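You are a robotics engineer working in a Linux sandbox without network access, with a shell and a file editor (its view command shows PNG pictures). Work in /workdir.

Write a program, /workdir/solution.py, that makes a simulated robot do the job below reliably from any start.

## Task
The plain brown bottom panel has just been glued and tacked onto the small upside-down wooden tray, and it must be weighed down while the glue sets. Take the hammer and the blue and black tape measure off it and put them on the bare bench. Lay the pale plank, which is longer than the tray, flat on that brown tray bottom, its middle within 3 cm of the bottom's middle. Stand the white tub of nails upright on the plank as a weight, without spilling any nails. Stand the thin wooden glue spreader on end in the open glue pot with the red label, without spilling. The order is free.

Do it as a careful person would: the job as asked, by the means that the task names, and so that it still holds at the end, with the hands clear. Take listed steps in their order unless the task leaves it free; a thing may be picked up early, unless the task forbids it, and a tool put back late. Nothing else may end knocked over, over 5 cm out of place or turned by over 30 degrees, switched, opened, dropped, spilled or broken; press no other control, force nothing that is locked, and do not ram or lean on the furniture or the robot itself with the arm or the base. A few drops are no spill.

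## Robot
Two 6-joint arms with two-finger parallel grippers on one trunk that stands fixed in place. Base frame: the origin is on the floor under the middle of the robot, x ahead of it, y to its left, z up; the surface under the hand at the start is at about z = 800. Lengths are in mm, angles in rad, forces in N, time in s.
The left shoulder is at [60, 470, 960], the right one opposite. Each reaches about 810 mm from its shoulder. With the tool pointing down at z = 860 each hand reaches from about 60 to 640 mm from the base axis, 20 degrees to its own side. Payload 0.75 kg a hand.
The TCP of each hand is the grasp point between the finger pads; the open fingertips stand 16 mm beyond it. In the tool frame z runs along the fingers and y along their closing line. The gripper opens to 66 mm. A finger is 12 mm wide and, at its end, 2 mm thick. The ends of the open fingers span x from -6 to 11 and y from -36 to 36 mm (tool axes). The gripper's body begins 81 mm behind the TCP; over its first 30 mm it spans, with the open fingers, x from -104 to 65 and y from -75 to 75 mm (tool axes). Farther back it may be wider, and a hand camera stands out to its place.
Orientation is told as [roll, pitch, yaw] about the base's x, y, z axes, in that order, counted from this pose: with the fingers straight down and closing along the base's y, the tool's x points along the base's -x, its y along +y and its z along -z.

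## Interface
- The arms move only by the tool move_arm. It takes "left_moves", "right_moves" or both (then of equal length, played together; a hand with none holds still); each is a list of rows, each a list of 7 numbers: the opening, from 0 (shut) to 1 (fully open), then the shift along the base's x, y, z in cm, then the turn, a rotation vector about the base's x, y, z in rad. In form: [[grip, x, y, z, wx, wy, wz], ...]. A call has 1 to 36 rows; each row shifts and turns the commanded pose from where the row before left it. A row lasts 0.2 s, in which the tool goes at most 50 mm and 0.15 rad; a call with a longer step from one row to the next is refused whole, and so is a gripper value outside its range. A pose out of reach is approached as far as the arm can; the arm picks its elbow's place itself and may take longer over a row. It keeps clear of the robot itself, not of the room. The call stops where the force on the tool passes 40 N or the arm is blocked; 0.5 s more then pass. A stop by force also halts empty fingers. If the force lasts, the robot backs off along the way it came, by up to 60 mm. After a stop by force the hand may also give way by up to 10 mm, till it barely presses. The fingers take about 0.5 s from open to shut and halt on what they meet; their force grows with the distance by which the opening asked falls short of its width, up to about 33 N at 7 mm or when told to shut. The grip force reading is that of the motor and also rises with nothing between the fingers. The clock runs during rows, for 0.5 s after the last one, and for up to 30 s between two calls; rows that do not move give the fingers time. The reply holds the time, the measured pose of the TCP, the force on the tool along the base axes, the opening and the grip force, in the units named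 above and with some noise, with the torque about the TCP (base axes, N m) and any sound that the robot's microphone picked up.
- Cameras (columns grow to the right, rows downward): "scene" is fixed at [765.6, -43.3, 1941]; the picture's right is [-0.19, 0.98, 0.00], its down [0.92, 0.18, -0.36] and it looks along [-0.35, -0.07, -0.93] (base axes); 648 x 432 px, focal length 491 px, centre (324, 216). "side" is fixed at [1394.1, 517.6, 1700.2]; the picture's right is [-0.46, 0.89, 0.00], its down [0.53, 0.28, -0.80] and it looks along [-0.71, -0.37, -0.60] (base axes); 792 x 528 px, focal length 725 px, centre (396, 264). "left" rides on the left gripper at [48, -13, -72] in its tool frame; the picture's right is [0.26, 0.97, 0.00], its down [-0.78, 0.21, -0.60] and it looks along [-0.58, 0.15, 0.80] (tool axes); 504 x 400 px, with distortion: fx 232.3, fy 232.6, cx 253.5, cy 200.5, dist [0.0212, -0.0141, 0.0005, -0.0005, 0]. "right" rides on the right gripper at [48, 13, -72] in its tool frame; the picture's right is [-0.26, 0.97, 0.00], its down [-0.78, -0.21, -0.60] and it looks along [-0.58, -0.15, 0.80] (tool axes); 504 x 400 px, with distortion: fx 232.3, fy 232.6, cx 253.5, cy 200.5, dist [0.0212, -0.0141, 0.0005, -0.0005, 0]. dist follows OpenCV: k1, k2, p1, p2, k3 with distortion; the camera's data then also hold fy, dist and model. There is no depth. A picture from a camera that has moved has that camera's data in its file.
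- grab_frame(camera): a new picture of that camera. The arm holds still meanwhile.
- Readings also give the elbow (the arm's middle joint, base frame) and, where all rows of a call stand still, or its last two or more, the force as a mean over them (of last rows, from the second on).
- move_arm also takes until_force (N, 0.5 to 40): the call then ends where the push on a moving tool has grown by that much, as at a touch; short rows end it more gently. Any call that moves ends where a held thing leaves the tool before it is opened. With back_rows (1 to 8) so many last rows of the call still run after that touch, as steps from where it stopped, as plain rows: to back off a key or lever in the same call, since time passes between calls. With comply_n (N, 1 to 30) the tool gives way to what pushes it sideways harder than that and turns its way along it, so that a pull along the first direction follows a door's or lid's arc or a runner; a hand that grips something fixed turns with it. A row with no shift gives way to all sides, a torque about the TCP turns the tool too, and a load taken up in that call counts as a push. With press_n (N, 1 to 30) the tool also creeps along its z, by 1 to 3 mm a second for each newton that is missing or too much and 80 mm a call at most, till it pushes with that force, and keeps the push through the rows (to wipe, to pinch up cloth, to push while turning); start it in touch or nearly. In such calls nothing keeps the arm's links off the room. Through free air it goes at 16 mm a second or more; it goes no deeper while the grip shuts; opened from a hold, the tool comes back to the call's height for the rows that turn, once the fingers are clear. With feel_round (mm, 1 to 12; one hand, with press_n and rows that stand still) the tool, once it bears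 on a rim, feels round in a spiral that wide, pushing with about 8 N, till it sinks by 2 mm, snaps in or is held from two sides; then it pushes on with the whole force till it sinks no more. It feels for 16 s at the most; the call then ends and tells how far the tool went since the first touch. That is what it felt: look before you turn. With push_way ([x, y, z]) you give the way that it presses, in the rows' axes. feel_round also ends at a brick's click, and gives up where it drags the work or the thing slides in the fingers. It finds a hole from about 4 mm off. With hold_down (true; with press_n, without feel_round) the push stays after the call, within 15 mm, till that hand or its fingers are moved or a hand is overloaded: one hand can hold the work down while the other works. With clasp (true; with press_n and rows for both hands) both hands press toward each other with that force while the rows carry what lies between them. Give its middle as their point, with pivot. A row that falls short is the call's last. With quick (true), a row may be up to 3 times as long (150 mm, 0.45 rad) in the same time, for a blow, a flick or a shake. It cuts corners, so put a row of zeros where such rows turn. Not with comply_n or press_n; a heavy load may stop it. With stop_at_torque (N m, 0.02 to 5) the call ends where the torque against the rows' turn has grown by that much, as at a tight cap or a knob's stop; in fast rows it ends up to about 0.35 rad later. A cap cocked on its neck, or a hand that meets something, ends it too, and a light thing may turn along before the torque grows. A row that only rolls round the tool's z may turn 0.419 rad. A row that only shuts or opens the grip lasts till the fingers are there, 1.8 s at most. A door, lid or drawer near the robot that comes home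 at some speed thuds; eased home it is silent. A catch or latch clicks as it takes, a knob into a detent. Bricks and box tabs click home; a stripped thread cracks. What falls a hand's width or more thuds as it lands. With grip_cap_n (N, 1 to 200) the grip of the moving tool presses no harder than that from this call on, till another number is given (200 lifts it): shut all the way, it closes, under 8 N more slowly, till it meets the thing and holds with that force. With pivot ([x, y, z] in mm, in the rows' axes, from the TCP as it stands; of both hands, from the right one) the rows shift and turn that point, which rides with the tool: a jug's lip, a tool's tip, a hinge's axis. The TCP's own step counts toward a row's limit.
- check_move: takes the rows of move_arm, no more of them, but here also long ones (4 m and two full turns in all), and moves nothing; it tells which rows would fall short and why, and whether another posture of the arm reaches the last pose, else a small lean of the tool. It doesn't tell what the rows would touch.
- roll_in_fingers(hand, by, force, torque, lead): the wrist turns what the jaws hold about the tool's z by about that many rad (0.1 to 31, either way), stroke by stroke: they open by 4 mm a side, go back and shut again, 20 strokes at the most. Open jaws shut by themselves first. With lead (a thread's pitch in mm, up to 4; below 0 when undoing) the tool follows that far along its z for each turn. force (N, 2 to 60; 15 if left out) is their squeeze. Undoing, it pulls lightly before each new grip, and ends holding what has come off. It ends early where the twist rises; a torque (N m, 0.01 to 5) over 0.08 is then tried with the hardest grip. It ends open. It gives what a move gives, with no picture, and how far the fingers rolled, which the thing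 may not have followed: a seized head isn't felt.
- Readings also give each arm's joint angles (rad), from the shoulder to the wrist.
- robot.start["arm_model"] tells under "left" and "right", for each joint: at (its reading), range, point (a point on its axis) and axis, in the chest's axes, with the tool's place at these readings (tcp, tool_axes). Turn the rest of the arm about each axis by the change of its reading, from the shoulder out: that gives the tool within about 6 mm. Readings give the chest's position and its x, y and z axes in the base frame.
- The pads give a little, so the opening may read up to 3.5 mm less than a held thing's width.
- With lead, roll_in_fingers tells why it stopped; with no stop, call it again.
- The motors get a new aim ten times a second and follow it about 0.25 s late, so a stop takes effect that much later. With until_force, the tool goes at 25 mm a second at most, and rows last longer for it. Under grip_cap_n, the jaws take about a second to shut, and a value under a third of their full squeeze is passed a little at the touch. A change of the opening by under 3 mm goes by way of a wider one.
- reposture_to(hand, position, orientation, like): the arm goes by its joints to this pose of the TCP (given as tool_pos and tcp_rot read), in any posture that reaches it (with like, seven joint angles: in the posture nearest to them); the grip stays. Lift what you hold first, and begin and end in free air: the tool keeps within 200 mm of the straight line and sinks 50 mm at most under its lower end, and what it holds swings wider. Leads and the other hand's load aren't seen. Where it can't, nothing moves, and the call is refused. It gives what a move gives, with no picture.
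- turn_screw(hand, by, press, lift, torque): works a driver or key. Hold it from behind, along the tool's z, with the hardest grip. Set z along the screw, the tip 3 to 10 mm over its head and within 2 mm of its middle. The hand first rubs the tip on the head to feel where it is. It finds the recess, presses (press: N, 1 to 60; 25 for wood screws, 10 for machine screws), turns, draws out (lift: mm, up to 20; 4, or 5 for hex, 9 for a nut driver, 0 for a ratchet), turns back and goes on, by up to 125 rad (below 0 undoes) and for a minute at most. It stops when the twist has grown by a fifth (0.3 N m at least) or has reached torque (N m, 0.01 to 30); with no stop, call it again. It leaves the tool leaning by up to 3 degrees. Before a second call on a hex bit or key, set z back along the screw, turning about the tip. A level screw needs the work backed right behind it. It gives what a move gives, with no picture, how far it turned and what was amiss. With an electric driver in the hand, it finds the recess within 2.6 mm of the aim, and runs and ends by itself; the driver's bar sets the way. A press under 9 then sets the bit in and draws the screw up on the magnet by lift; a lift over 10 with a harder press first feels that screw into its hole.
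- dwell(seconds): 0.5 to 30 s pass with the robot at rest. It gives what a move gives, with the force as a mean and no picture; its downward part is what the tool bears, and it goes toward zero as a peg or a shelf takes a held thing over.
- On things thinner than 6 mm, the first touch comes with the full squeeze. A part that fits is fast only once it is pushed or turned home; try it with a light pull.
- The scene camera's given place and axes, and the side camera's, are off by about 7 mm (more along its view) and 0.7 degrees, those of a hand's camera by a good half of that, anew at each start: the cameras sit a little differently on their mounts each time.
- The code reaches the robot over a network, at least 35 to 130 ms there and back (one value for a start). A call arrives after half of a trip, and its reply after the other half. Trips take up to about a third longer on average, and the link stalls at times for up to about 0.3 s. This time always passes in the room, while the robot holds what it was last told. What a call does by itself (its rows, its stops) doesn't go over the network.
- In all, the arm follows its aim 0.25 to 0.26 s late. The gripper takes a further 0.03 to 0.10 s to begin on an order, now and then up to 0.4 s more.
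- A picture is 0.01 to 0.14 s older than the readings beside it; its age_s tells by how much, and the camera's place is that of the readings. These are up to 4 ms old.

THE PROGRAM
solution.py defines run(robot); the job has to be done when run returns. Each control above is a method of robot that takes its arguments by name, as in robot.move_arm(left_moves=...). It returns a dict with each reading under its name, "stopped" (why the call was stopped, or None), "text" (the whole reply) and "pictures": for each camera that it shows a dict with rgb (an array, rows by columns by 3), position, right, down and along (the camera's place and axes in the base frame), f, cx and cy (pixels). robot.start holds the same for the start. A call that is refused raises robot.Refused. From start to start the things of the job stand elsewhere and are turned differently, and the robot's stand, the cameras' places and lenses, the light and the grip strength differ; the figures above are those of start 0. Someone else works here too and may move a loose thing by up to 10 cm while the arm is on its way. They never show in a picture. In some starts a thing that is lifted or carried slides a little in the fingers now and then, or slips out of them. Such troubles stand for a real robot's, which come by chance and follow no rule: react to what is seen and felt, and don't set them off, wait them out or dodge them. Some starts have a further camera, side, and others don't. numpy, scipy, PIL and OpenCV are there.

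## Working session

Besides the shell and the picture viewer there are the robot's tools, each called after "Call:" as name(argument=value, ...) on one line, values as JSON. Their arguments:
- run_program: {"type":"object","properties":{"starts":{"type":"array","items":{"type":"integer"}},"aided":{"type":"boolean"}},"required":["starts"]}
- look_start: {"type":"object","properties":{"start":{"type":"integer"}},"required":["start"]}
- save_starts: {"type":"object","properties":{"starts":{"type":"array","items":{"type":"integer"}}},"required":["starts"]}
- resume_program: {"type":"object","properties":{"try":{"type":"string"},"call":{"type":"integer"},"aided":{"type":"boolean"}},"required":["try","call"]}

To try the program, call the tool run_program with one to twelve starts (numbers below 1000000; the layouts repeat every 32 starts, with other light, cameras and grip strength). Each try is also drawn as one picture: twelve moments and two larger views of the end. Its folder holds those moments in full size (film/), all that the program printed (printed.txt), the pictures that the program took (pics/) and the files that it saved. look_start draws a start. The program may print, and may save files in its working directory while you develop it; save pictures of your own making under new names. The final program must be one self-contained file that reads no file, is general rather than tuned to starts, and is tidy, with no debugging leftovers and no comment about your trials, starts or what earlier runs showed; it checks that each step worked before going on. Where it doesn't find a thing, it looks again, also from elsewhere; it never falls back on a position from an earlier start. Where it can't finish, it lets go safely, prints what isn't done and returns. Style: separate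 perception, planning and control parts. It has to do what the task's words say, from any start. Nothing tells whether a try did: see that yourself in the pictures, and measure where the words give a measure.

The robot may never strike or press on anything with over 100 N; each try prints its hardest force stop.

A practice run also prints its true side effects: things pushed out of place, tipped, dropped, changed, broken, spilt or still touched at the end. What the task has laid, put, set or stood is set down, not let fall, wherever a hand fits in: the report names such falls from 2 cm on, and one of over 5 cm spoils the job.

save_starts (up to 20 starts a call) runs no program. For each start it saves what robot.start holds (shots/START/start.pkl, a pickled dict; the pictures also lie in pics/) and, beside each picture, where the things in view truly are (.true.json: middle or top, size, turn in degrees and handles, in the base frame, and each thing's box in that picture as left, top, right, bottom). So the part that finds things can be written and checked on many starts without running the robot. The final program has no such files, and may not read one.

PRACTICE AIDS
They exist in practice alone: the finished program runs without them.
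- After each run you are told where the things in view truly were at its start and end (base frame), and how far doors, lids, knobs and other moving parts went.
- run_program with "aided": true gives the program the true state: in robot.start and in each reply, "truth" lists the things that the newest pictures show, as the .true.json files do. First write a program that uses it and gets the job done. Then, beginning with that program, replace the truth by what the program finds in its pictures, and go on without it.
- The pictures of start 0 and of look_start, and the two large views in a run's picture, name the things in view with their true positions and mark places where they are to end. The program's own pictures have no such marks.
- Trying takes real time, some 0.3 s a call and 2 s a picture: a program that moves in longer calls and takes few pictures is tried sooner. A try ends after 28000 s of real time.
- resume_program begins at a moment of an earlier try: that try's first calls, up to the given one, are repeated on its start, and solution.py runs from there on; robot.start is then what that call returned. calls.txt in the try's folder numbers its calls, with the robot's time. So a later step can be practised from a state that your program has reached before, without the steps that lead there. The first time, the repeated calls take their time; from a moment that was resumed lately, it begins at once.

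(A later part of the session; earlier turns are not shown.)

```bash
cd /workdir && cat src/h_control.py src/i_job.py
```

```text
from g_plan import *


# ======================================================================================
# Control
# ======================================================================================

class Setback(Exception):
    """A step went otherwise than planned."""


class Rig:
    """The robot's two hands and its scene camera."""

    def __init__(self, robot, world):
        self.robot, self.world, self.readings = robot, world, robot.start
        self.hands = {side: Hand(self, side) for side in ('left', 'right')}

    def picture(self, camera):
        return View(self.robot.grab_frame(camera=camera)['pictures'][camera])

    def scene(self):
        view = self.picture('scene')
        for hand in self.hands.values():
            view.block(hand.bodies(), 10)
        return view


class Hand:
    """One arm with its gripper and its camera. Poses are true ones, unless they are called readings."""

    FAST, SLOW = 34.0, 9.0

    def __init__(self, rig, side):
        self.rig, self.world, self.side = rig, rig.world, side
        self.arm = Arm(rig.robot.start, side)
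        self.planner = Planner(self.arm, rig.world)
        self.mount = self.given_mount = inverse(self.reading) @ View(rig.robot.start['pictures'][side]).pose
        self.mount_known = False
        self.grip = 1.0
        self.load = None

    def read(self, name):
        return np.asarray(self.rig.readings[f'{self.side}_{name}'], float)

    @property
    def reading(self):
        return frame(Rotation.from_euler('xyz', self.read('tcp_rot')).as_matrix() @ TOOL_DOWN, self.read('tool_pos'))

    @property
    def pose(self):
        return self.arm.true(self.reading)

    @property
    def opening(self):
        return float(self.read('opening'))

    def bodies(self):
        joints = self.arm.links(self.arm.joints(self.pose))[1]
        cube = box(*[(-32, 32)] * 3)
        links = [Solid(np.r_[start + cube, end + cube]) for start, end in (joints[1:3], joints[2:4])]
        return links + [body.at(self.pose) for body in PALM + finger_bodies(self.opening)]

    def hold(self, load):
        """Note what the hand holds, in the tool's frame, and keep the world up to date with it."""
        self.load = load
        if load:
            self.world.things[load.name] = Thing(load.shape, self.pose @ load.pose)

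    def send(self, steps):
        """Play steps of the tool with the present grip."""
        rows = [[float(self.grip), *map(float, step[:3] / 10), *map(float, step[3:])] for step in steps]
        for first in range(0, len(rows), 36):
            self.rig.readings = self.rig.robot.move_arm(**{f'{self.side}_moves': rows[first:first + 36]})
            if self.load and self.opening < HANDLING[self.load.shape].width[0]:
                name, self.load = self.load.name, None
                del self.world.things[name]
                raise Setback(f'the {name} slipped out of the fingers')
            self.hold(self.load)
            if self.rig.readings['stopped']:
                raise Setback(f"the {self.side} arm stopped: {self.rig.readings['stopped']}")

    def move(self, leg, speed):
        """Go along a leg at a speed in mm a row, starting and ending gently."""
        readings = self.arm.reading(leg.path(self.arm, self.pose))
        steps = difference(readings[:-1], readings[1:])
        clock = np.r_[0, np.cumsum(np.maximum(length(steps[:, :3]), 280 * length(steps[:, 3:])) / speed + 1e-9)]
        count = int(clock[-1]) + (3 if clock[-1] > 2 else 1)
        paces = np.minimum(np.minimum(np.arange(count), np.arange(count)[::-1]) + 1, 2.5)
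        places = np.interp(np.r_[0, np.cumsum(paces)] / paces.sum() * clock[-1], clock, np.arange(len(clock)))
        index = np.minimum(places.astype(int), len(steps) - 1)
        poses = moved(readings[index], steps[index] * (places - index)[:, None])
        self.send(difference(poses[:-1], poses[1:]))

    def settle(self, pose, tolerance, tries=3):
        """Make up for the soft joints' lag till the tool is within a tolerance of a pose."""
        for _ in range(tries):
            miss = difference(self.pose, pose)
            if max(length(miss[:3]), 80 * length(miss[3:])) < tolerance:
                break
            self.move(Leg(pose), self.SLOW)

    def follow(self, route, speed):
        for leg in route:
            self.move(leg, speed)
            self.settle(leg.end, 6, 1)

    def rest(self):
        self.send(np.zeros((2, 6)))

    def set_opening(self, opening):
        self.grip = opening / FULL_OPENING
        self.rest()

    def look(self):
        """Take a picture, find from the bench in it where the hand truly is, and return the view."""
        view = self.rig.picture(self.side)
        reading = view.pose @ inverse(self.given_mount)
        if not self.mount_known and self.opening > FULL_OPENING - 2:
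            mount = locate_mount(view, self.given_mount, self.opening)
            if mount is not None:
                self.mount, self.mount_known = mount, True
        tool = self.arm.true(reading)
        view.pose = tool @ self.mount
        view.block([body.at(tool) for body in finger_bodies(self.opening + bool(self.load))], 2)
        covariance = self.world.map.locate(view, self.world.bodies(), np.clip(3 * self.arm.doubt(reading), 18, 75))
        if covariance is not None:
            tool = view.pose @ inverse(self.mount)
            lever = np.eye(6)
            lever[:3, 3:] = np.cross(tool[:3, 3] - view.eye, np.eye(3))
            unsure = np.diag((STEP_SCALE * (0 if self.mount_known else 4)) ** 2)
            self.arm.learn(reading, tool, lever @ covariance @ lever.T + unsure)
            view.pose = self.arm.true(reading) @ self.mount
        if self.load:
            self.world.things[self.load.name] = Thing(self.load.shape, self.arm.true(reading) @ self.load.pose)
        return view

    def travel(self, pose):
        """Take the empty hand to a pose in free air."""
        route = self.planner.route(self.pose, pose, self.opening)
        if route is None:
            raise Setback(f'no clear way for the {self.side} hand')
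        self.follow(route, self.FAST)

    def park(self):
        """Take the empty hand to where it hides nothing of the bench."""
        parked = station(self.side, *PARKED)
        route = self.planner.route(self.pose, parked, self.opening) if self.world.things else None
        self.follow(route or self.planner.escape(self.pose, parked), self.FAST)
        self.grip = 1.0

    def take(self, thing, grasp):
        """From before a grasp, go in and shut the fingers on the thing."""
        handling, pose = HANDLING[thing.shape], thing.pose @ grasp
        self.set_opening(handling.opening)
        self.settle(backed(pose, handling.standoff - 8), 2.5)
        for distance in (18, 6):
            self.move(Leg(backed(pose, distance)), self.SLOW)
        self.settle(pose, 1.5, 2)
        self.set_opening(0)
        if not handling.width[0] < self.opening < handling.width[1]:
            self.let_go(handling)
            raise Setback(f'the fingers missed the {thing.name}')
        self.hold(Thing(thing.shape, inverse(aligned(thing.shape, grasp))))

    def lift(self):
        lifted = raised(self.pose, LIFT)
        self.move(Leg(lifted), self.SLOW)
        self.settle(lifted, 4, 2)

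    def lower(self, pose):
        """Bring the load down to where the tool has this pose, and on till the load is borne."""
        for height in (16, 9):
            self.move(Leg(raised(pose, height)), self.SLOW)
        stalls = 0
        for _ in range(20):
            before = self.pose[2, 3]
            self.send([-3 * np.r_[Z, 0, 0, 0]])
            stalls = stalls + 1 if before - self.pose[2, 3] < 1.2 else 0
            if stalls == 2:
                self.send([5 * np.r_[Z, 0, 0, 0]])
                return
        raise Setback(f'nothing bears the {self.load.name}')

    def let_go(self, handling):
        """Open the fingers and draw the hand back from between the things."""
        self.load = None
        self.set_opening(handling.opening)
        clear = backed(self.pose, handling.standoff)
        self.move(Leg(clear), 1.5 * self.SLOW)
        self.settle(clear, 5, 1)
from h_control import *


# ======================================================================================
# The job
# ======================================================================================

class Job:
    """Looks at the bench, does the next open step, and looks again."""

    MOST_TRIES = 7

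    def __init__(self, robot):
        self.robot, self.world = robot, World()
        self.rig = Rig(robot, self.world)
        self.hands = list(self.rig.hands.values())
        self.tries = Counter()

    def run(self):
        for hand in self.hands:
            self.attempt(hand, hand.park)
        while True:
            self.survey()
            name, plan = self.next_move()
            if plan is None:
                break
            self.tries[name] += 1
            hand = self.rig.hands[plan.side]
            self.attempt(hand, self.transfer, hand, self.world.things[name], plan)
        for words in self.undone():
            print('Not done:', words)

    def undone(self):
        world = self.world
        steps = [('the tape measure onto the bare bench', world.lies_aside('tape measure')),
                 ('the hammer onto the bare bench', world.lies_aside('hammer')),
                 ('the plank onto the middle of the tray', world.plank_laid()),
                 ('the nail tub onto the plank', world.plank_laid() and world.tub_stands()),
                 ('the glue spreader into the pot', world.spreader_stands())]
        return [words for words, done in steps if not done]

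    def open_moves(self):
        """What could be moved now, and to what goal, in the order of the job."""
        world, things = self.world, self.world.things
        if 'tray' in things:
            tools = [name for name in ('tape measure', 'hammer') if not world.lies_aside(name)]
            yield from ((name, aside_goal) for name in tools)
            if world.plank_laid():
                if not world.tub_stands():
                    yield 'nail tub', tub_goal
            elif 'plank' in things and not any(name in things and world.support(things[name]) for name in tools):
                if 'nail tub' in things and tub_in_the_way(world):
                    yield 'nail tub', aside_goal
                else:
                    yield 'plank', plank_goal
        if 'glue pot' in things and not world.spreader_stands():
            yield 'glue spreader', pot_goal

    def next_move(self):
        for name, goal_for in self.open_moves():
            thing = self.world.things.get(name)
            if thing and thing.shape in HANDLING and self.tries[name] < self.MOST_TRIES:
                plan = plan_step([hand.planner for hand in self.hands], thing, goal_for)
                if plan:
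                    return name, plan
        return None, None

    def survey(self):
        """Bring the world up to date from the scene camera, and from nearby for things that had to be sought."""
        world, scene = self.world, self.rig.scene()
        sought = world.track(SHAPES, [scene], SHAPES) + [name for name in SHAPES if name not in world.things]
        world.find(sought, [scene])
        world.chart(scene)
        views = [scene]
        for lookouts in LOOKOUTS:
            if sought:
                for hand in self.hands:
                    self.attempt(hand, self.tour, hand, lookouts, views)
                world.find(sought, views)
                world.chart(scene)
                sought = [name for name in sought if name not in world.things]

    def tour(self, hand, lookouts, views):
        for lookout in lookouts:
            hand.travel(station(hand.side, *lookout))
            views.append(hand.look())
        hand.park()

    def attempt(self, hand, action, *arguments):
        """Do something with a hand. After a setback, leave the hand empty and parked."""
        for step in (partial(action, *arguments), partial(self.recover, hand), partial(self.give_up, hand)):
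            try:
                return step()
            except (Setback, self.robot.Refused) as reason:
                print('Setback:', reason)

    def recover(self, hand):
        hand.rest()
        if hand.load:
            self.deliver(hand, aside_goal)
        hand.park()

    def give_up(self, hand):
        if hand.load:
            hand.lower(raised(hand.pose, -self.world.height_above_ground(hand.load.name)))
            hand.let_go(HANDLING[hand.load.shape])
        hand.park()

    def transfer(self, hand, thing, plan):
        self.approach(hand, thing, plan.grasp)
        hand.take(self.world.things[thing.name], plan.grasp)
        hand.look()
        hand.lift()
        hand.look()
        self.deliver(hand, plan.goal)
        hand.park()

    def approach(self, hand, thing, grasp):
        """Bring the hand before a grasp, looking on the way whether everything is still in its place."""
        before = backed(thing.pose @ grasp, HANDLING[thing.shape].standoff)
        for pose in (hand.planner.highest(before, 90), before):
            hand.travel(pose)
            shifted = self.changes([hand.look(), self.rig.scene()], [thing.name])
            if shifted:
                raise Setback(f"not where it was: {', '.join(shifted)}")

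    def changes(self, views, watched, held=None):
        """Follow the things in new views; returns those that are no longer where they were."""
        before = dict(self.world.things)
        lost = self.world.track([name for name in before if name != held], views, watched)
        return [name for name, thing in before.items()
                if name in lost and name in watched or thing.apart(self.world.things[name]) > 15]

    def deliver(self, hand, goal_for):
        """Carry the load to above its goal, make sure of both from there, and set it down."""
        world, name, handling = self.world, hand.load.name, HANDLING[hand.load.shape]
        for _ in range(4):
            goal = goal_for(world, world.things[name], hand.arm)
            delivery = hand.planner.delivery(hand.pose, hand.load, goal)
            if delivery is None:
                raise Setback(f'no clear way for the {name}')
            placed, route = delivery
            hand.follow(route, handling.speed)
            views = [hand.look(), self.rig.scene()]
            if not self.changes(views, goal.on, name):
                break
        else:
            raise Setback(f'the place for the {name} cannot be made sure of')
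        pose = placed.pose @ inverse(hand.load.pose)
        hand.settle(raised(pose, goal.hover), 2.5)
        hand.lower(pose)
        hand.look()
        hand.let_go(handling)
        world.things[name] = placed
        world.track([name], [hand.look()])


def run(robot):
    Job(robot).run()
```

```bash
cd /workdir && cat src/z_debug.py; for f in build.py dbg.sh runlog.py det1.py plan0.py mont.py; do echo "#### $f"; cat tools/$f; done; ls runs
```

```text
# ---------------- development only ----------------
import os, pickle, time, traceback
np.set_printoptions(suppress=True, linewidth=200, precision=1)
_LOG, _STATES, _LINES = [], [], []
_CLOCK = [0.0]
_ALL = [shape for shapes in SHAPES.values() for shape in shapes]


def _slim(reply):
    reply = dict(reply)
    reply['pictures'] = {k: {a: b for a, b in v.items() if a != 'rgb'} for k, v in reply.get('pictures', {}).items()}
    return reply


class _Recorder:
    def __init__(self, robot):
        self._robot, self.start, self.Refused = robot, robot.start, robot.Refused
        _LOG.append(('start', {}, _slim(robot.start)))

    def __getattr__(self, name):
        def call(**kw):
            reply = getattr(self._robot, name)(**kw)
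            _LOG.append((name, kw, _slim(reply)))
            _CLOCK[0] = reply.get('time_s', _CLOCK[0])
            if reply.get('stopped'):
                _say('STOPPED', reply['stopped'], '|', reply['text'][:300].replace('\n', ' '))
            for line in reply.get('text', '').split('\n'):
                if 'sound' in line or 'heard' in line or 'thud' in line:
                    _say('SOUND', line)
            return reply
        return call


def _say(*a):
    _LINES.append(f'[{len(_LOG) - 1} t{_CLOCK[0]:.0f}] ' + ' '.join(map(str, a)))


_print = print


def print(*a):
    _say('PRINT', *a)
    _print(f't{_CLOCK[0]:.0f}', *a)


def _six(d):
    return np.r_[d[:3], np.degrees(d[3:])]


def _wrap(owner, name, after):
    inner = getattr(owner, name) if owner else globals()[name]

    def outer(*a, **k):
        result = inner(*a, **k)
        after(result, *a, **k)
        return result
    setattr(owner, name, outer) if owner else globals().__setitem__(name, outer)


def _truth(name):
    for _, _, reply in _LOG[::-1]:
        if 'truth' in reply:
            for t in reply['truth']:
                if t['name'] == name and 'centre' in t:
                    return f"TRUE {t['centre']} yaw {t['yaw']} tilt {t.get('tilt')} z {t.get('foot_top_z')}"
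            break
    return ''


def _place(t):
    return f'{t.name[:9]} {apply(t.pose, [t.shape.middle])[0].round()} {np.degrees(heading(t.pose)):.0f}'


def _state(view, world, hand=None):
    _STATES.append(dict(
        call=len(_LOG) - 1, camera=hand.side if hand else 'scene', pose=view.pose,
        blockers=[(b.corners, b.planes, m) for b, m in view._blockers],
        things={n: (_ALL.index(t.shape), t.pose) for n, t in world.things.items()},
        **(dict(mount=hand.mount, opening=hand.opening, load=hand.load and (_ALL.index(hand.load.shape), hand.load.pose)) if hand else {})))
    if hand and hand.load:
        t = world.things[hand.load.name]
        _say('HELD', _place(t), 'tilt', round(np.degrees(np.arccos(t.pose[2, 2])), 1), _truth(t.name), 'open', hand.opening)


_wrap(Hand, 'look', lambda v, h: _state(v, h.world, h))
_wrap(Rig, 'scene', lambda v, rig: _state(v, rig.world))
_wrap(Hand, 'send', lambda r, h, steps: _say('   send', h.side[0], len(steps), _six(np.sum(steps, 0)), '->', h.pose[:3, 3], 'F', h.read('contact_force'), 'open', h.opening))
_wrap(Arm, 'learn', lambda r, arm, reading, true, cov: _say('  learn', arm.side[0], _six(difference(reading, true)), 'left over', _six(difference(arm.true(reading), true))))
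_wrap(BenchMap, 'locate', lambda r, *a: r is None and _say('  locate FAILED'))
_wrap(None, 'locate_mount', lambda r, v, m, o: _say('  mount', None if r is None else _six(difference(m, r))))
_wrap(World, 'find', lambda r, w, names, views: names and _say('find', [_place(w.things[n]) if n in w.things else n + ' MISSING' for n in names]))
_wrap(World, 'track', lambda r, w, names, views, *a: _say('track lost', r, [_place(t) for t in w.things.values()]))
_wrap(None, 'plan_step', lambda r, p, t, g: _say('PLAN', t.name, g.__name__, r and (r.side, float(round(r.cost, 1)), 'tips', apply(r.grasp, [FINGERTIPS])[0], 'z', r.grasp[:3, 2] * 10, 'direct', r.goal is g)))
_wrap(Hand, 'take', lambda r, h, t, g: _say('TAKEN', t.name, 'open', h.opening, 'grip', h.read('grasp_force')))
_wrap(Hand, 'lower', lambda r, h, pose: _say('LOWERED', _six(difference(pose, h.pose)), _place(h.world.things[h.load.name])))
_run = run


def run(robot):
    try:
        _run(_Recorder(robot))
    except Exception:
        traceback.print_exc()
        _say(traceback.format_exc())
    print('cpu', round(time.process_time()), 'calls', len(_LOG))
    if 'REPLAY' not in os.environ:
        pickle.dump((_LOG, _STATES), open('log.pkl', 'wb'))
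        open('debug.txt', 'w').write('\n'.join(_LINES) + '\n')
#### build.py
import glob,re,sys
parts=[]
for f in sorted(glob.glob('/workdir/src/*.py')):
    if 'z_debug' in f and 'final' in sys.argv: continue
    s=re.sub(r'^from [a-z]_\w+ import \*\n','',open(f).read(),flags=re.M)
    parts.append(s.strip('\n')+'\n')
open('/workdir/solution.py','w').write('\n\n'.join(parts))
print(sum(p.count('\n') for p in parts),'lines')
#### dbg.sh
#!/bin/bash
# dbg.sh RUN from to [all]
f=/workdir/runs/$1/debug.txt
awk -v a=${2:-0} -v b=${3:-99999} '{n=substr($1,2)+0; if(n>=a&&n<=b) print}' $f | if [ -z "$4" ]; then grep -v "  send\|  learn\|locate FAILED\|  mount\|track lost \[\]"; else cat; fi | sed 's/  */ /g' | cut -c1-${W:-220}
#### runlog.py
from det0 import *
from i_job import *
np.set_printoptions(suppress=True,linewidth=190,precision=1)
ALL=[shape for shapes in SHAPES.values() for shape in shapes]
TNAME={'tray':'tray bottom'}
class Run:
    def __init__(s,name):
        s.name=name; s.dir='/workdir/runs/'+name
        s.log,s.states=pickle.load(open(s.dir+'/log.pkl','rb'))
        f=sorted((x for x in glob.glob(s.dir+'/pics/*.png') if '/000_' not in x),key=lambda x:int(os.path.basename(x).split('_')[0]))
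        s.files={st['call']:x for st,x in zip(s.states,f)}; s.state={st['call']:st for st in s.states}
    def view(s,call):
        st=s.state[call]; p=dict(s.log[call][2]['pictures'][st['camera']]); p['rgb']=cv2.imread(s.files[call])[...,::-1]
        v=View(p); v.pose=st['pose']; v._blockers=[(Solid(c,pl),m) for c,pl,m in st['blockers']]
        return v
    def things(s,call): return {n:Thing(ALL[i],p) for n,(i,p) in s.state[call]['things'].items()}
    def truth(s,call): return {t['name']:t for t in s.log[call][2].get('truth',[]) if 'centre' in t}
KEY={v:k for k,v in NAMES.items()}; MINE={k:SH[k].name for k in SH}
def to_map(r):
    """planar similarity truth->map from the first survey"""
    c=[s['call'] for s in r.states if s['camera']=='scene'][1]; T=r.things(c); tr={}
    for s in r.states[:6]: tr.update(r.truth(s['call']))
    A=[];B=[]
    for n in ('tray bottom','plank','nail tub','glue pot','tape measure','hammer'):
        m=MINE[KEY[n]]
        if n in tr and m in T:
            b=apply(T[m].pose,[T[m].shape.middle])[0,:2]
            if length(b-tr[n]['centre'][:2])<40: A.append(tr[n]['centre'][:2]); B.append(b)
    A=np.array(A)@(1,1j);B=np.array(B)@(1,1j); a,b=A-A.mean(),B-B.mean(); k=(np.vdot(a,b)+1e4)/(np.vdot(a,a)+1e4)
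    return lambda p:(lambda z:np.array([z.real,z.imag]))(k*(p[0]+1j*p[1]-A.mean())+B.mean()), np.angle(k)
def true_things(r):
    """for each state the true resting things in the map frame"""
    f,dy=to_map(r); last={}; out={}; hs=r.things([s['call'] for s in r.states if s['camera']=='scene'][1]).get('hammer')
    for s in r.states:
        tr=r.truth(s['call']); fresh=set()
        for n,t in tr.items():
            if n not in KEY: continue
            k=KEY[n]; sh=hs.shape if k=='hammer' and hs else SH[k]; foot=t['foot_top_z'][0] if k!='tray' else 800
            rest=[h for h in (800,852,872) if abs(foot-h)<3]
            if not rest or t['tilt']>2: last.pop(sh.name,None); continue
            R=about(Z,np.radians(t['yaw'])+dy+(np.pi if k in('hammer','spreader') else 0))
            p=np.r_[f(t['centre']),0]-R@sh.middle; p[2]=rest[0]
            last[sh.name]=Thing(sh,frame(R,p)); fresh.add(sh.name)
        out[s['call']]=(dict(last),fresh)
    return out
#### det1.py
"""scene-only ratings of true and best false guesses over the saved starts"""
from runlog import *
def one(s):
    d,th=load(s); v=View(d['pictures']['scene']); out=[]
    dark=cv2.morphologyEx((v.rgb.max(2)<100).astype(np.uint8),cv2.MORPH_OPEN,np.ones((5,5)))
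    n_,lab,st,_=cv2.connectedComponentsWithStats(dark); arm=(st[lab,4]>2500)&(lab>0); arm=cv2.dilate(arm.astype(np.uint8),np.ones((9,9))).astype(np.float32)
    T={SH[n].name:true_thing(n,th[NAMES[n]]) for n in SH if NAMES[n] in th}; w=World()
    for n in SHAPES:
        if n not in T: continue
        tt=T[n]; occ=sample(arm,v.project(apply(tt.pose,tt.shape.skin))).mean()
        R=[w._rate(w._refit(g,[v]),[v]) for g in w._guesses(n,[v],w.REGION) if w._possible(g,12)]
        R=[r for r in R if r.colours is not None and w._possible(r.thing,7)]
        ok=lambda t:t.shape is not TAPE_ON_SIDE and t.apart(tt)<45 and abs(t.place[2]-tt.place[2])<5
        good=max((r for r in R if ok(r.thing)),key=lambda r:r.merit,default=None); bad=max((r for r in R if not ok(r.thing) and r.weight>0.3),key=lambda r:r.merit,default=None)
        w.things[n]=good.thing if good else tt
        f=lambda r:r and (r.edges,r.colours,r.weight,r.surplus,r.merit,*r.thing.place,r.thing.overlaps(tt))
        out.append((s,n,occ,f(good),f(bad)))
    return out
if __name__=='__main__':
    res=sum(Pool(2).map(one,starts()),[]); pc=lambda a:' '.join(f'{100*x:4.0f}' for x in np.percentile(a,[0,5,50,95,100]))
    for n in SHAPES:
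        rr=[r for r in res if r[1]==n and r[2]<0.03]; miss=[r[0] for r in rr if not r[3]]; rr=[r for r in rr if r[3]]
        g=np.array([r[3] for r in rr]); wb=[r for r in rr if r[4]]; b=np.array([r[4] for r in wb]).reshape(-1,9)
        print(f'{n} n{len(rr)} missed {miss}\n  true edges {pc(g[:,0])} col {pc(g[:,1])} surplus {pc(g[:,3])}')
        far=b[b[:,8]==0]
        if len(far): print(f'  else edges {pc(far[:,0])} col {pc(far[:,1])} surplus {pc(far[:,3])}')
        print('  worst',[(r[0],round(r[3][4]-r[4][4],2),*map(int,r[4][5:8]),bool(r[4][8])) for r in sorted(wb,key=lambda r:r[3][4]-r[4][4])[:3]])
#### plan0.py
from det0 import *
from i_job import *
from types import SimpleNamespace as NS
np.set_printoptions(suppress=True,linewidth=170,precision=1)
def layout(s):
    d,th=load(s); w=World()
    for s2 in starts():
        if all(v in th for v in NAMES.values()): break
        if s2%32==s%32: th={**load(s2)[1],**th}
    w.things={t.name:t for t in (true_thing(n,th[NAMES[n]]) for n in SH if NAMES[n] in th)}
    bare=np.zeros(World.ROOM_GRID.shape[:2],np.uint8); G=World.ROOM_GRID; bare[(G[...,0]>th['concrete bench']['top'][0]-680+5)&(G[...,1]>-510)&(G[...,1]<620)&(length(G[...,:2]-(618,-380))>50)]=1
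    return d,w,bare
def one(s):
    d,w,B0=layout(s); G=World.ROOM_GRID
    T0=list(w.things.values()); relays=[]
    P=[Planner(Arm(d,h),w) for h in('left','right')]; msg=f'{s:3d}'
    job=Job.__new__(Job); job.world=w; job.hands=[NS(planner=p) for p in P]; job.tries=Counter()
    while True:
        t0=time.time(); bare=B0.copy()
        for t in w.things.values(): bare[np.min([b.distance(G+Z*(t.place[2]-800+t.shape.height*.6)) for b in t.bodies],0)<6]=0
        w._room=5*cv2.distanceTransform(bare,cv2.DIST_L2,5)
        n,pl=job.next_move()
        if not pl: break
        job.tries[n]+=1; t=w.things[n]
        p=P[pl.side=='right']; G_=pl.grasp
        dl=p.delivery(raised(t.pose@G_,LIFT),Thing(t.shape,inverse(aligned(t.shape,G_))),pl.goal(w,t,p.arm))
        if not dl: msg+=f' | {n[:2]} NODELIVERY'; break
        placed,route=dl
        lean=np.degrees(np.arcsin(-G_[2,0])); tilt=np.degrees(np.arcsin(G_[2,1])); top=max(l.end[2,3] for l in route)-(t.pose@G_)[2,3]
        msg+=f' | {n.split()[-1][:2]} {p.arm.side[0]}{pl.cost:.1f} l{lean:.0f}'+(f' t{abs(tilt):.0f} x{(G_@np.r_[FINGERTIPS,1])[0]:.0f}' if t.shape is not TUB else '')+(f' h{top:.0f}' if 97<top<260 else '')+(f' d{length(placed.place-t.place):.0f}' if n=='hammer' else '')+(f' {time.time()-t0:.0f}s' if time.time()-t0>8 else '')
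        w.things[n]=placed
        relays.append(placed)
    if job.undone(): msg+=f' UNDONE {job.undone()}'
    im=np.full((300,620,3),60,np.uint8); im[cv2.warpAffine(B0,np.float32([[2.5,0,-165],[0,2.5,-25]]),(620,300))>0]=140
    px=lambda p:((p[:,1::-1]+(620,-200))/2).astype(np.int32)
    for L,c in ((T0,(0,255,255)),(relays,(255,0,0)),(w.things.values(),(0,0,255))):
        for t in L:
            for b in t.bodies: cv2.polylines(im,[cv2.convexHull(px(b.corners))],True,c,1)
    return msg,im,s
if __name__=='__main__':
    R=Pool(2).map(one,[int(a) for a in sys.argv[1:]] or range(32),1)
    for m,_,_ in R: print(m)
    mont([r[1] for r in R[:12]],3,'/workdir/view/plan.png',0.8,labels=[r[2] for r in R])
#### mont.py
import cv2,sys,numpy as np
def mont(files,cols,out,scale=1.0,labels=None):
    ims=[cv2.imread(f) if isinstance(f,str) else f for f in files]
    h=max(i.shape[0] for i in ims); w=max(i.shape[1] for i in ims)
    rows=(len(ims)+cols-1)//cols
    M=np.zeros((rows*h,cols*w,3),np.uint8)
    for k,i in enumerate(ims):
        i=i.copy()
        if labels: cv2.putText(i,str(labels[k]),(5,20),0,0.7,(0,255,255),2)
        M[k//cols*h:k//cols*h+i.shape[0],k%cols*w:k%cols*w+i.shape[1]]=i
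    if scale!=1: M=cv2.resize(M,None,fx=scale,fy=scale,interpolation=cv2.INTER_AREA if scale<1 else cv2.INTER_CUBIC)
    cv2.imwrite(out,M)
003_start2
004_start2
005_start0
005_start3
005_start6
005_start9
009_start10
009_start17
009_start22
010_start17
010_start22
011_start10
011_start2
011_start3
012_start32
012_start33
012_start37
012_start38
012_start47
012_start57
012_start58
012_start62
013_start2
014_start33
014_start37
014_start47
014_start58
```

View /workdir/runs/014_start47/film.png

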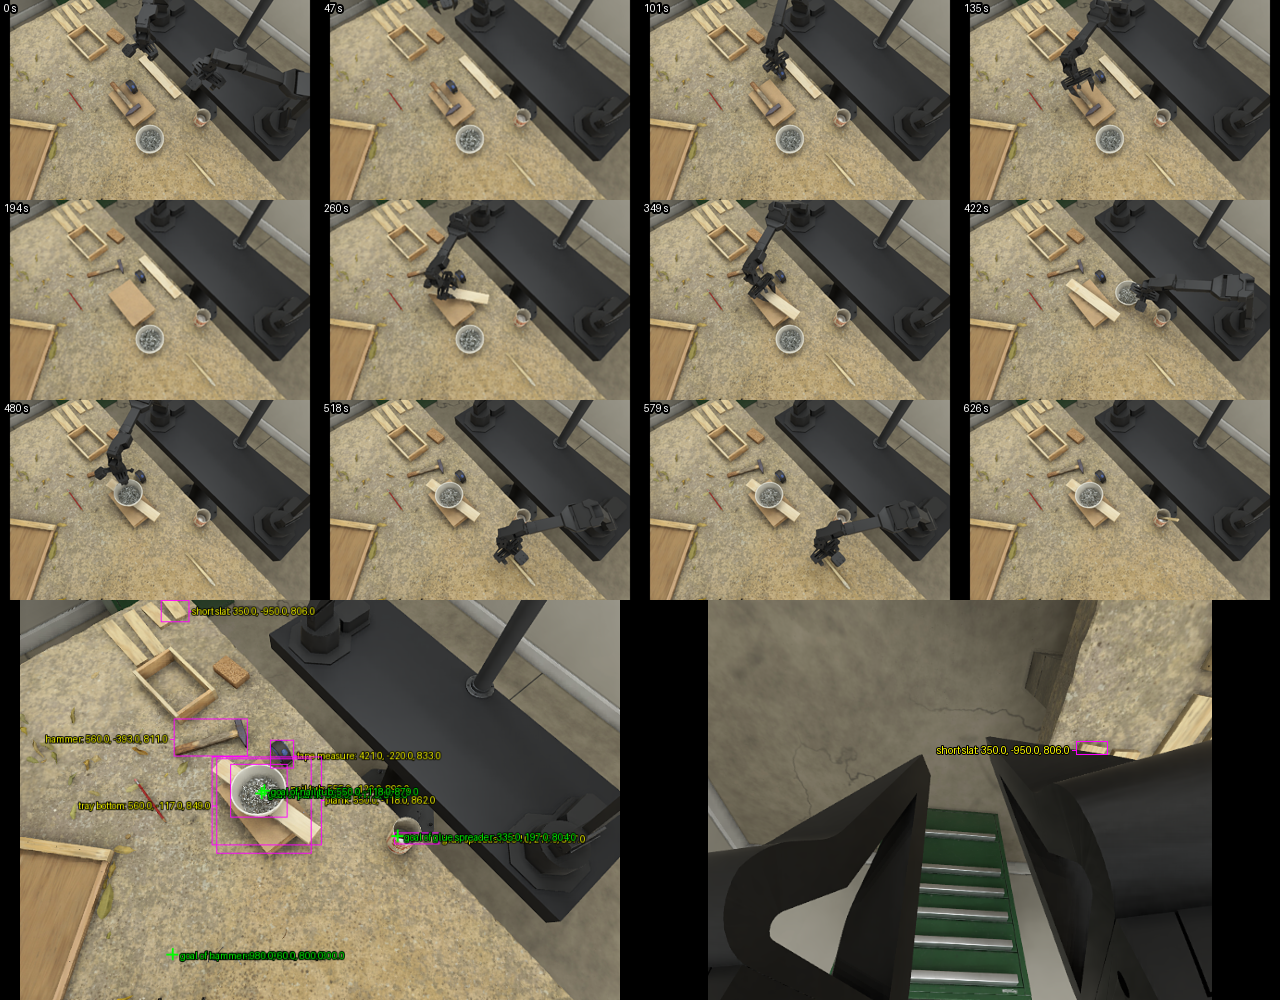

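```bash
cd /workdir && W=230 tools/dbg.sh 014_start47 0 400 | head -90; cat runs/014_start47/printed.txt
```

```text
[7 t16] find ['tray [ 568. -100. 826.] 90', 'plank [ 339. -139. 810.] 89', 'nail tub [617. 122. 827.] 0', 'tape meas [ 519. -156. 886.] 86', 'hammer [ 596. -150. 864.] -89', 'glue pot [342. 213. 858.] 0', 'glue spre [512. 396. 804
[18 t53] find ['tray [572. -99. 826.] 90', 'plank [ 342. -139. 810.] 90', 'nail tub [618. 123. 827.] 0', 'tape meas [ 520. -156. 886.] 89', 'hammer [ 596. -147. 864.] -89', 'glue pot [344. 211. 858.] 0', 'glue spre [515. 395. 804.
[18 t53] PLAN tape measure aside_goal ('right', 1.6, 'tips', array([ 0., -0., 27.]), 'z', array([ 1.7, -0. , -9.8]), 'direct', True)
[33 t90] TAKEN tape measure open 31.6 grip 21.7
[34 t90] HELD tape meas [ 521. -158. 884.] 90 tilt 0.1 TRUE [510.0, -176.0, 885.0] yaw 90.0 tilt 0 z [852.0, 919.0] open 31.6
[38 t94] HELD tape meas [ 521. -156. 902.] 90 tilt 0.5 TRUE [511.0, -174.0, 903.0] yaw 90.0 tilt 1 z [869.0, 937.0] open 31.6
[43 t101] HELD tape meas [ 427. -204. 857.] 90 tilt 0.2 TRUE [416.0, -223.0, 859.0] yaw 90.0 tilt 0 z [825.0, 893.0] open 31.6
[53 t109] LOWERED [ 3.6 2.3 -1.8 0.6 -0.5 -0.4] tape meas [ 434. -203. 832.] 89
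[54 t109] HELD tape meas [ 433. -202. 832.] 89 tilt 0.8 TRUE [421.0, -220.0, 833.0] yaw 90.0 tilt 0 z [800.0, 867.0] open 31.6
[61 t122] PLAN hammer aside_goal ('right', 5.1, 'tips', array([26. , -0. , 4.8]), 'z', array([-4.6, 0.9, -8.8]), 'direct', True)
[77 t158] TAKEN hammer open 25.3 grip 22.1
[78 t158] HELD hammer [ 581. -146. 861.] -101 tilt 0.0 TRUE [576.0, -164.0, 863.0] yaw 85.0 tilt 0 z [851.0, 875.0] open 25.3
[82 t162] HELD hammer [ 582. -145. 879.] -101 tilt 0.4 TRUE [577.0, -163.0, 880.0] yaw 85.0 tilt 1 z [867.0, 893.0] open 25.3
[87 t172] HELD hammer [ 563. -376. 832.] -26 tilt 0.1 TRUE [553.0, -392.0, 834.0] yaw 160.0 tilt 1 z [820.0, 848.0] open 25.3
[99 t182] LOWERED [ 3.9 -0.1 -3. 0.3 -0.7 -0.3] hammer [ 571. -377. 809.] -27
[100 t182] HELD hammer [ 571. -377. 809.] -27 tilt 0.7 TRUE [560.0, -393.0, 811.0] yaw 159.0 tilt 0 z [799.0, 823.0] open 25.0
[107 t195] PLAN plank plank_goal ('right', 5.7, 'tips', array([-0., 0., 5.]), 'z', array([-4.7, -0. , -8.8]), 'direct', True)
[119 t242] TAKEN plank open 53.6 grip 22.0
[120 t242] HELD plank [ 342. -137. 810.] 90 tilt 0.3 TRUE [330.0, -156.0, 810.0] yaw 90.0 tilt 0 z [800.0, 820.0] open 53.6
[123 t245] HELD plank [ 342. -138. 832.] 90 tilt 0.5 TRUE [331.0, -156.0, 832.0] yaw 90.0 tilt 0 z [821.0, 843.0] open 53.6
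[127 t260] STOPPED stopped in row 27 (right hand): the force on the tool passed its limit at 40 N (the readings are from after the stop); the commanded pose is now the measured one | time_s: 259.6 left_tool_pos: [119.6, 762.7, 111
[127 t260] PRINT Setback: the right arm stopped: stopped in row 27 (right hand): the force on the tool passed its limit at 40 N (the readings are from after the stop); the commanded pose is now the measured one
[133 t269] HELD plank [428. 33. 830.] -95 tilt 0.1 TRUE [418.0, 20.0, 825.0] yaw -95.0 tilt 2 z [810.0, 840.0] open 53.6
[143 t278] LOWERED [ 0.3 3.4 5.5 1.1 -0.5 0.1] plank [430. 39. 816.] -95
[144 t278] HELD plank [429. 39. 816.] -95 tilt 1.2 TRUE [419.0, 26.0, 810.0] yaw -95.0 tilt 0 z [800.0, 820.0] open 53.6
[152 t294] PLAN plank plank_goal ('right', 6.1, 'tips', array([-0., -0., 5.]), 'z', array([-4.7, -0. , -8.8]), 'direct', True)
[166 t337] TAKEN plank open 53.6 grip 21.6
[167 t337] HELD plank [429. 44. 810.] -94 tilt 0.6 TRUE [419.0, 27.0, 810.0] yaw -95.0 tilt 0 z [800.0, 820.0] open 53.6
[171 t341] HELD plank [430. 45. 837.] -94 tilt 0.9 TRUE [421.0, 29.0, 837.0] yaw -95.0 tilt 2 z [821.0, 852.0] open 53.6
[176 t349] HELD plank [ 559. -100. 888.] -77 tilt 0.1 TRUE [550.0, -119.0, 888.0] yaw -77.0 tilt 1 z [875.0, 901.0] open 53.6
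[185 t357] LOWERED [ 1.1 1.4 -0.5 0.9 -0.1 -0.1] plank [561. -99. 862.] -77
[186 t357] HELD plank [560. -99. 862.] -77 tilt 0.9 TRUE [551.0, -118.0, 862.0] yaw -77.0 tilt 0 z [852.0, 872.0] open 53.7
[193 t372] PLAN nail tub tub_goal ('left', 1.5, 'tips', array([-53.3, 30.8, 27. ]), 'z', array([ 1.9, -1.1, -9.8]), 'direct', False)
[206 t405] TAKEN nail tub open 3.7 grip 21.9
[207 t405] HELD nail tub [620. 124. 827.] -0 tilt 0.4 TRUE [610.0, 106.0, 827.0] yaw -151.0 tilt 0 z [800.0, 855.0] open 3.7
[211 t409] HELD nail tub [621. 123. 850.] -0 tilt 0.5 TRUE [611.0, 106.0, 849.0] yaw -151.0 tilt 1 z [821.0, 877.0] open 3.7
[218 t422] HELD nail tub [384. -7. 846.] -30 tilt 0.5 TRUE [374.0, -23.0, 843.0] yaw 178.0 tilt 1 z [813.0, 872.0] open 3.7
[227 t429] LOWERED [ 0.8 -1.3 2.6 -0.6 -0.3 0.2] nail tub [386. -11. 830.] -30
[228 t429] HELD nail tub [387. -12. 831.] -30 tilt 0.7 TRUE [377.0, -27.0, 827.0] yaw 178.0 tilt 0 z [800.0, 855.0] open 3.7
[235 t443] PLAN nail tub tub_goal ('right', 0.2, 'tips', array([ 43.5, -43.5, 27. ]), 'z', array([-1.5, 1.5, -9.8]), 'direct', True)
[249 t468] TAKEN nail tub open 3.4 grip 21.8
[250 t468] HELD nail tub [385. -11. 824.] -30 tilt 0.4 TRUE [377.0, -29.0, 827.0] yaw 178.0 tilt 0 z [800.0, 855.0] open 3.4
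[254 t472] HELD nail tub [386. -9. 851.] -30 tilt 0.1 TRUE [380.0, -27.0, 853.0] yaw 177.0 tilt 1 z [824.0, 882.0] open 3.4
[258 t480] HELD nail tub [ 561. -105. 925.] -63 tilt 0.3 TRUE [555.0, -127.0, 928.0] yaw 144.0 tilt 1 z [899.0, 957.0] open 3.4
[268 t490] LOWERED [ 1.3 -0.1 -3.8 0.3 -0.2 -0.2] nail tub [ 561. -104. 896.] -62
[269 t490] HELD nail tub [ 561. -104. 896.] -62 tilt 0.4 TRUE [555.0, -126.0, 900.0] yaw 144.0 tilt 1 z [871.0, 928.0] open 3.0
[276 t503] PLAN glue spreader pot_goal ('left', 0.6, 'tips', array([-42., -0., 5.]), 'z', array([ 5. , 0. , -8.7]), 'direct', True)
[288 t526] TAKEN glue spreader open 13.6 grip 22.0
[289 t526] HELD glue spre [514. 396. 804.] 91 tilt nan TRUE [507.0, 379.0, 805.0] yaw -89.0 tilt 0 z [800.0, 810.0] open 13.6
[292 t529] HELD glue spre [514. 396. 825.] 91 tilt nan TRUE [507.0, 379.0, 826.0] yaw -89.0 tilt 1 z [821.0, 831.0] open 13.6
[293 t534] STOPPED stopped in row 15 (left hand): the force on the tool passed its limit at 40 N (the readings are from after the stop); the commanded pose is now the measured one | time_s: 534.2 left_tool_pos: [530.7, 321.1, 1104
[293 t534] PRINT Setback: the left arm stopped: stopped in row 15 (left hand): the force on the tool passed its limit at 40 N (the readings are from after the stop); the commanded pose is now the measured one
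[294 t535] PRINT Setback: no clear way for the glue spreader
[302 t550] LOWERED [-1.7 1.8 -3. 0.6 0.3 0.4] glue spre [538. 389. 803.] 89
[308 t561] PLAN glue spreader pot_goal ('left', 0.7, 'tips', array([-42.1, -0. , 5. ]), 'z', array([ 5. , 0. , -8.7]), 'direct', True)
[322 t587] TAKEN glue spreader open 13.6 grip 22.5
[323 t587] HELD glue spre [542. 389. 803.] 89 tilt nan TRUE [535.0, 372.0, 805.0] yaw -91.0 tilt 1 z [800.0, 810.0] open 13.6
[327 t592] HELD glue spre [544. 387. 829.] 89 tilt 0.1 TRUE [537.0, 370.0, 831.0] yaw -91.0 tilt 2 z [825.0, 837.0] open 13.6
[332 t604] HELD glue spre [ 340. 215. 1054.] -28 tilt 91.1 TRUE [332.0, 200.0, 1053.0] yaw 114.0 tilt 95 z [949.0, 1157.0] open 13.5
[342 t616] LOWERED [ 1.9 -2. 1.5 -1.2 -0.1 0.6] glue spre [343. 211. 910.] -84
[343 t616] HELD glue spre [344. 211. 909.] -84 tilt 91.0 TRUE [336.0, 197.0, 907.0] yaw 94.0 tilt 93 z [804.0, 1011.0] open 13.5
[349 t626] PRINT cpu 172 calls 350
t260 Setback: the right arm stopped: stopped in row 27 (right hand): the force on the tool passed its limit at 40 N (the readings are from after the stop); the commanded pose is now the measured one
solution.py:1682: RuntimeWarning: invalid value encountered in arccos
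  _say('HELD', _place(t), 'tilt', round(np.degrees(np.arccos(t.pose[2, 2])), 1), _truth(t.name), 'open', hand.opening)
t534 Setback: the left arm stopped: stopped in row 15 (left hand): the force on the tool passed its limit at 40 N (the readings are from after the stop); the commanded pose is now the measured one
t535 Setback: no clear way for the glue spreader
t626 cpu 172 calls 350
```

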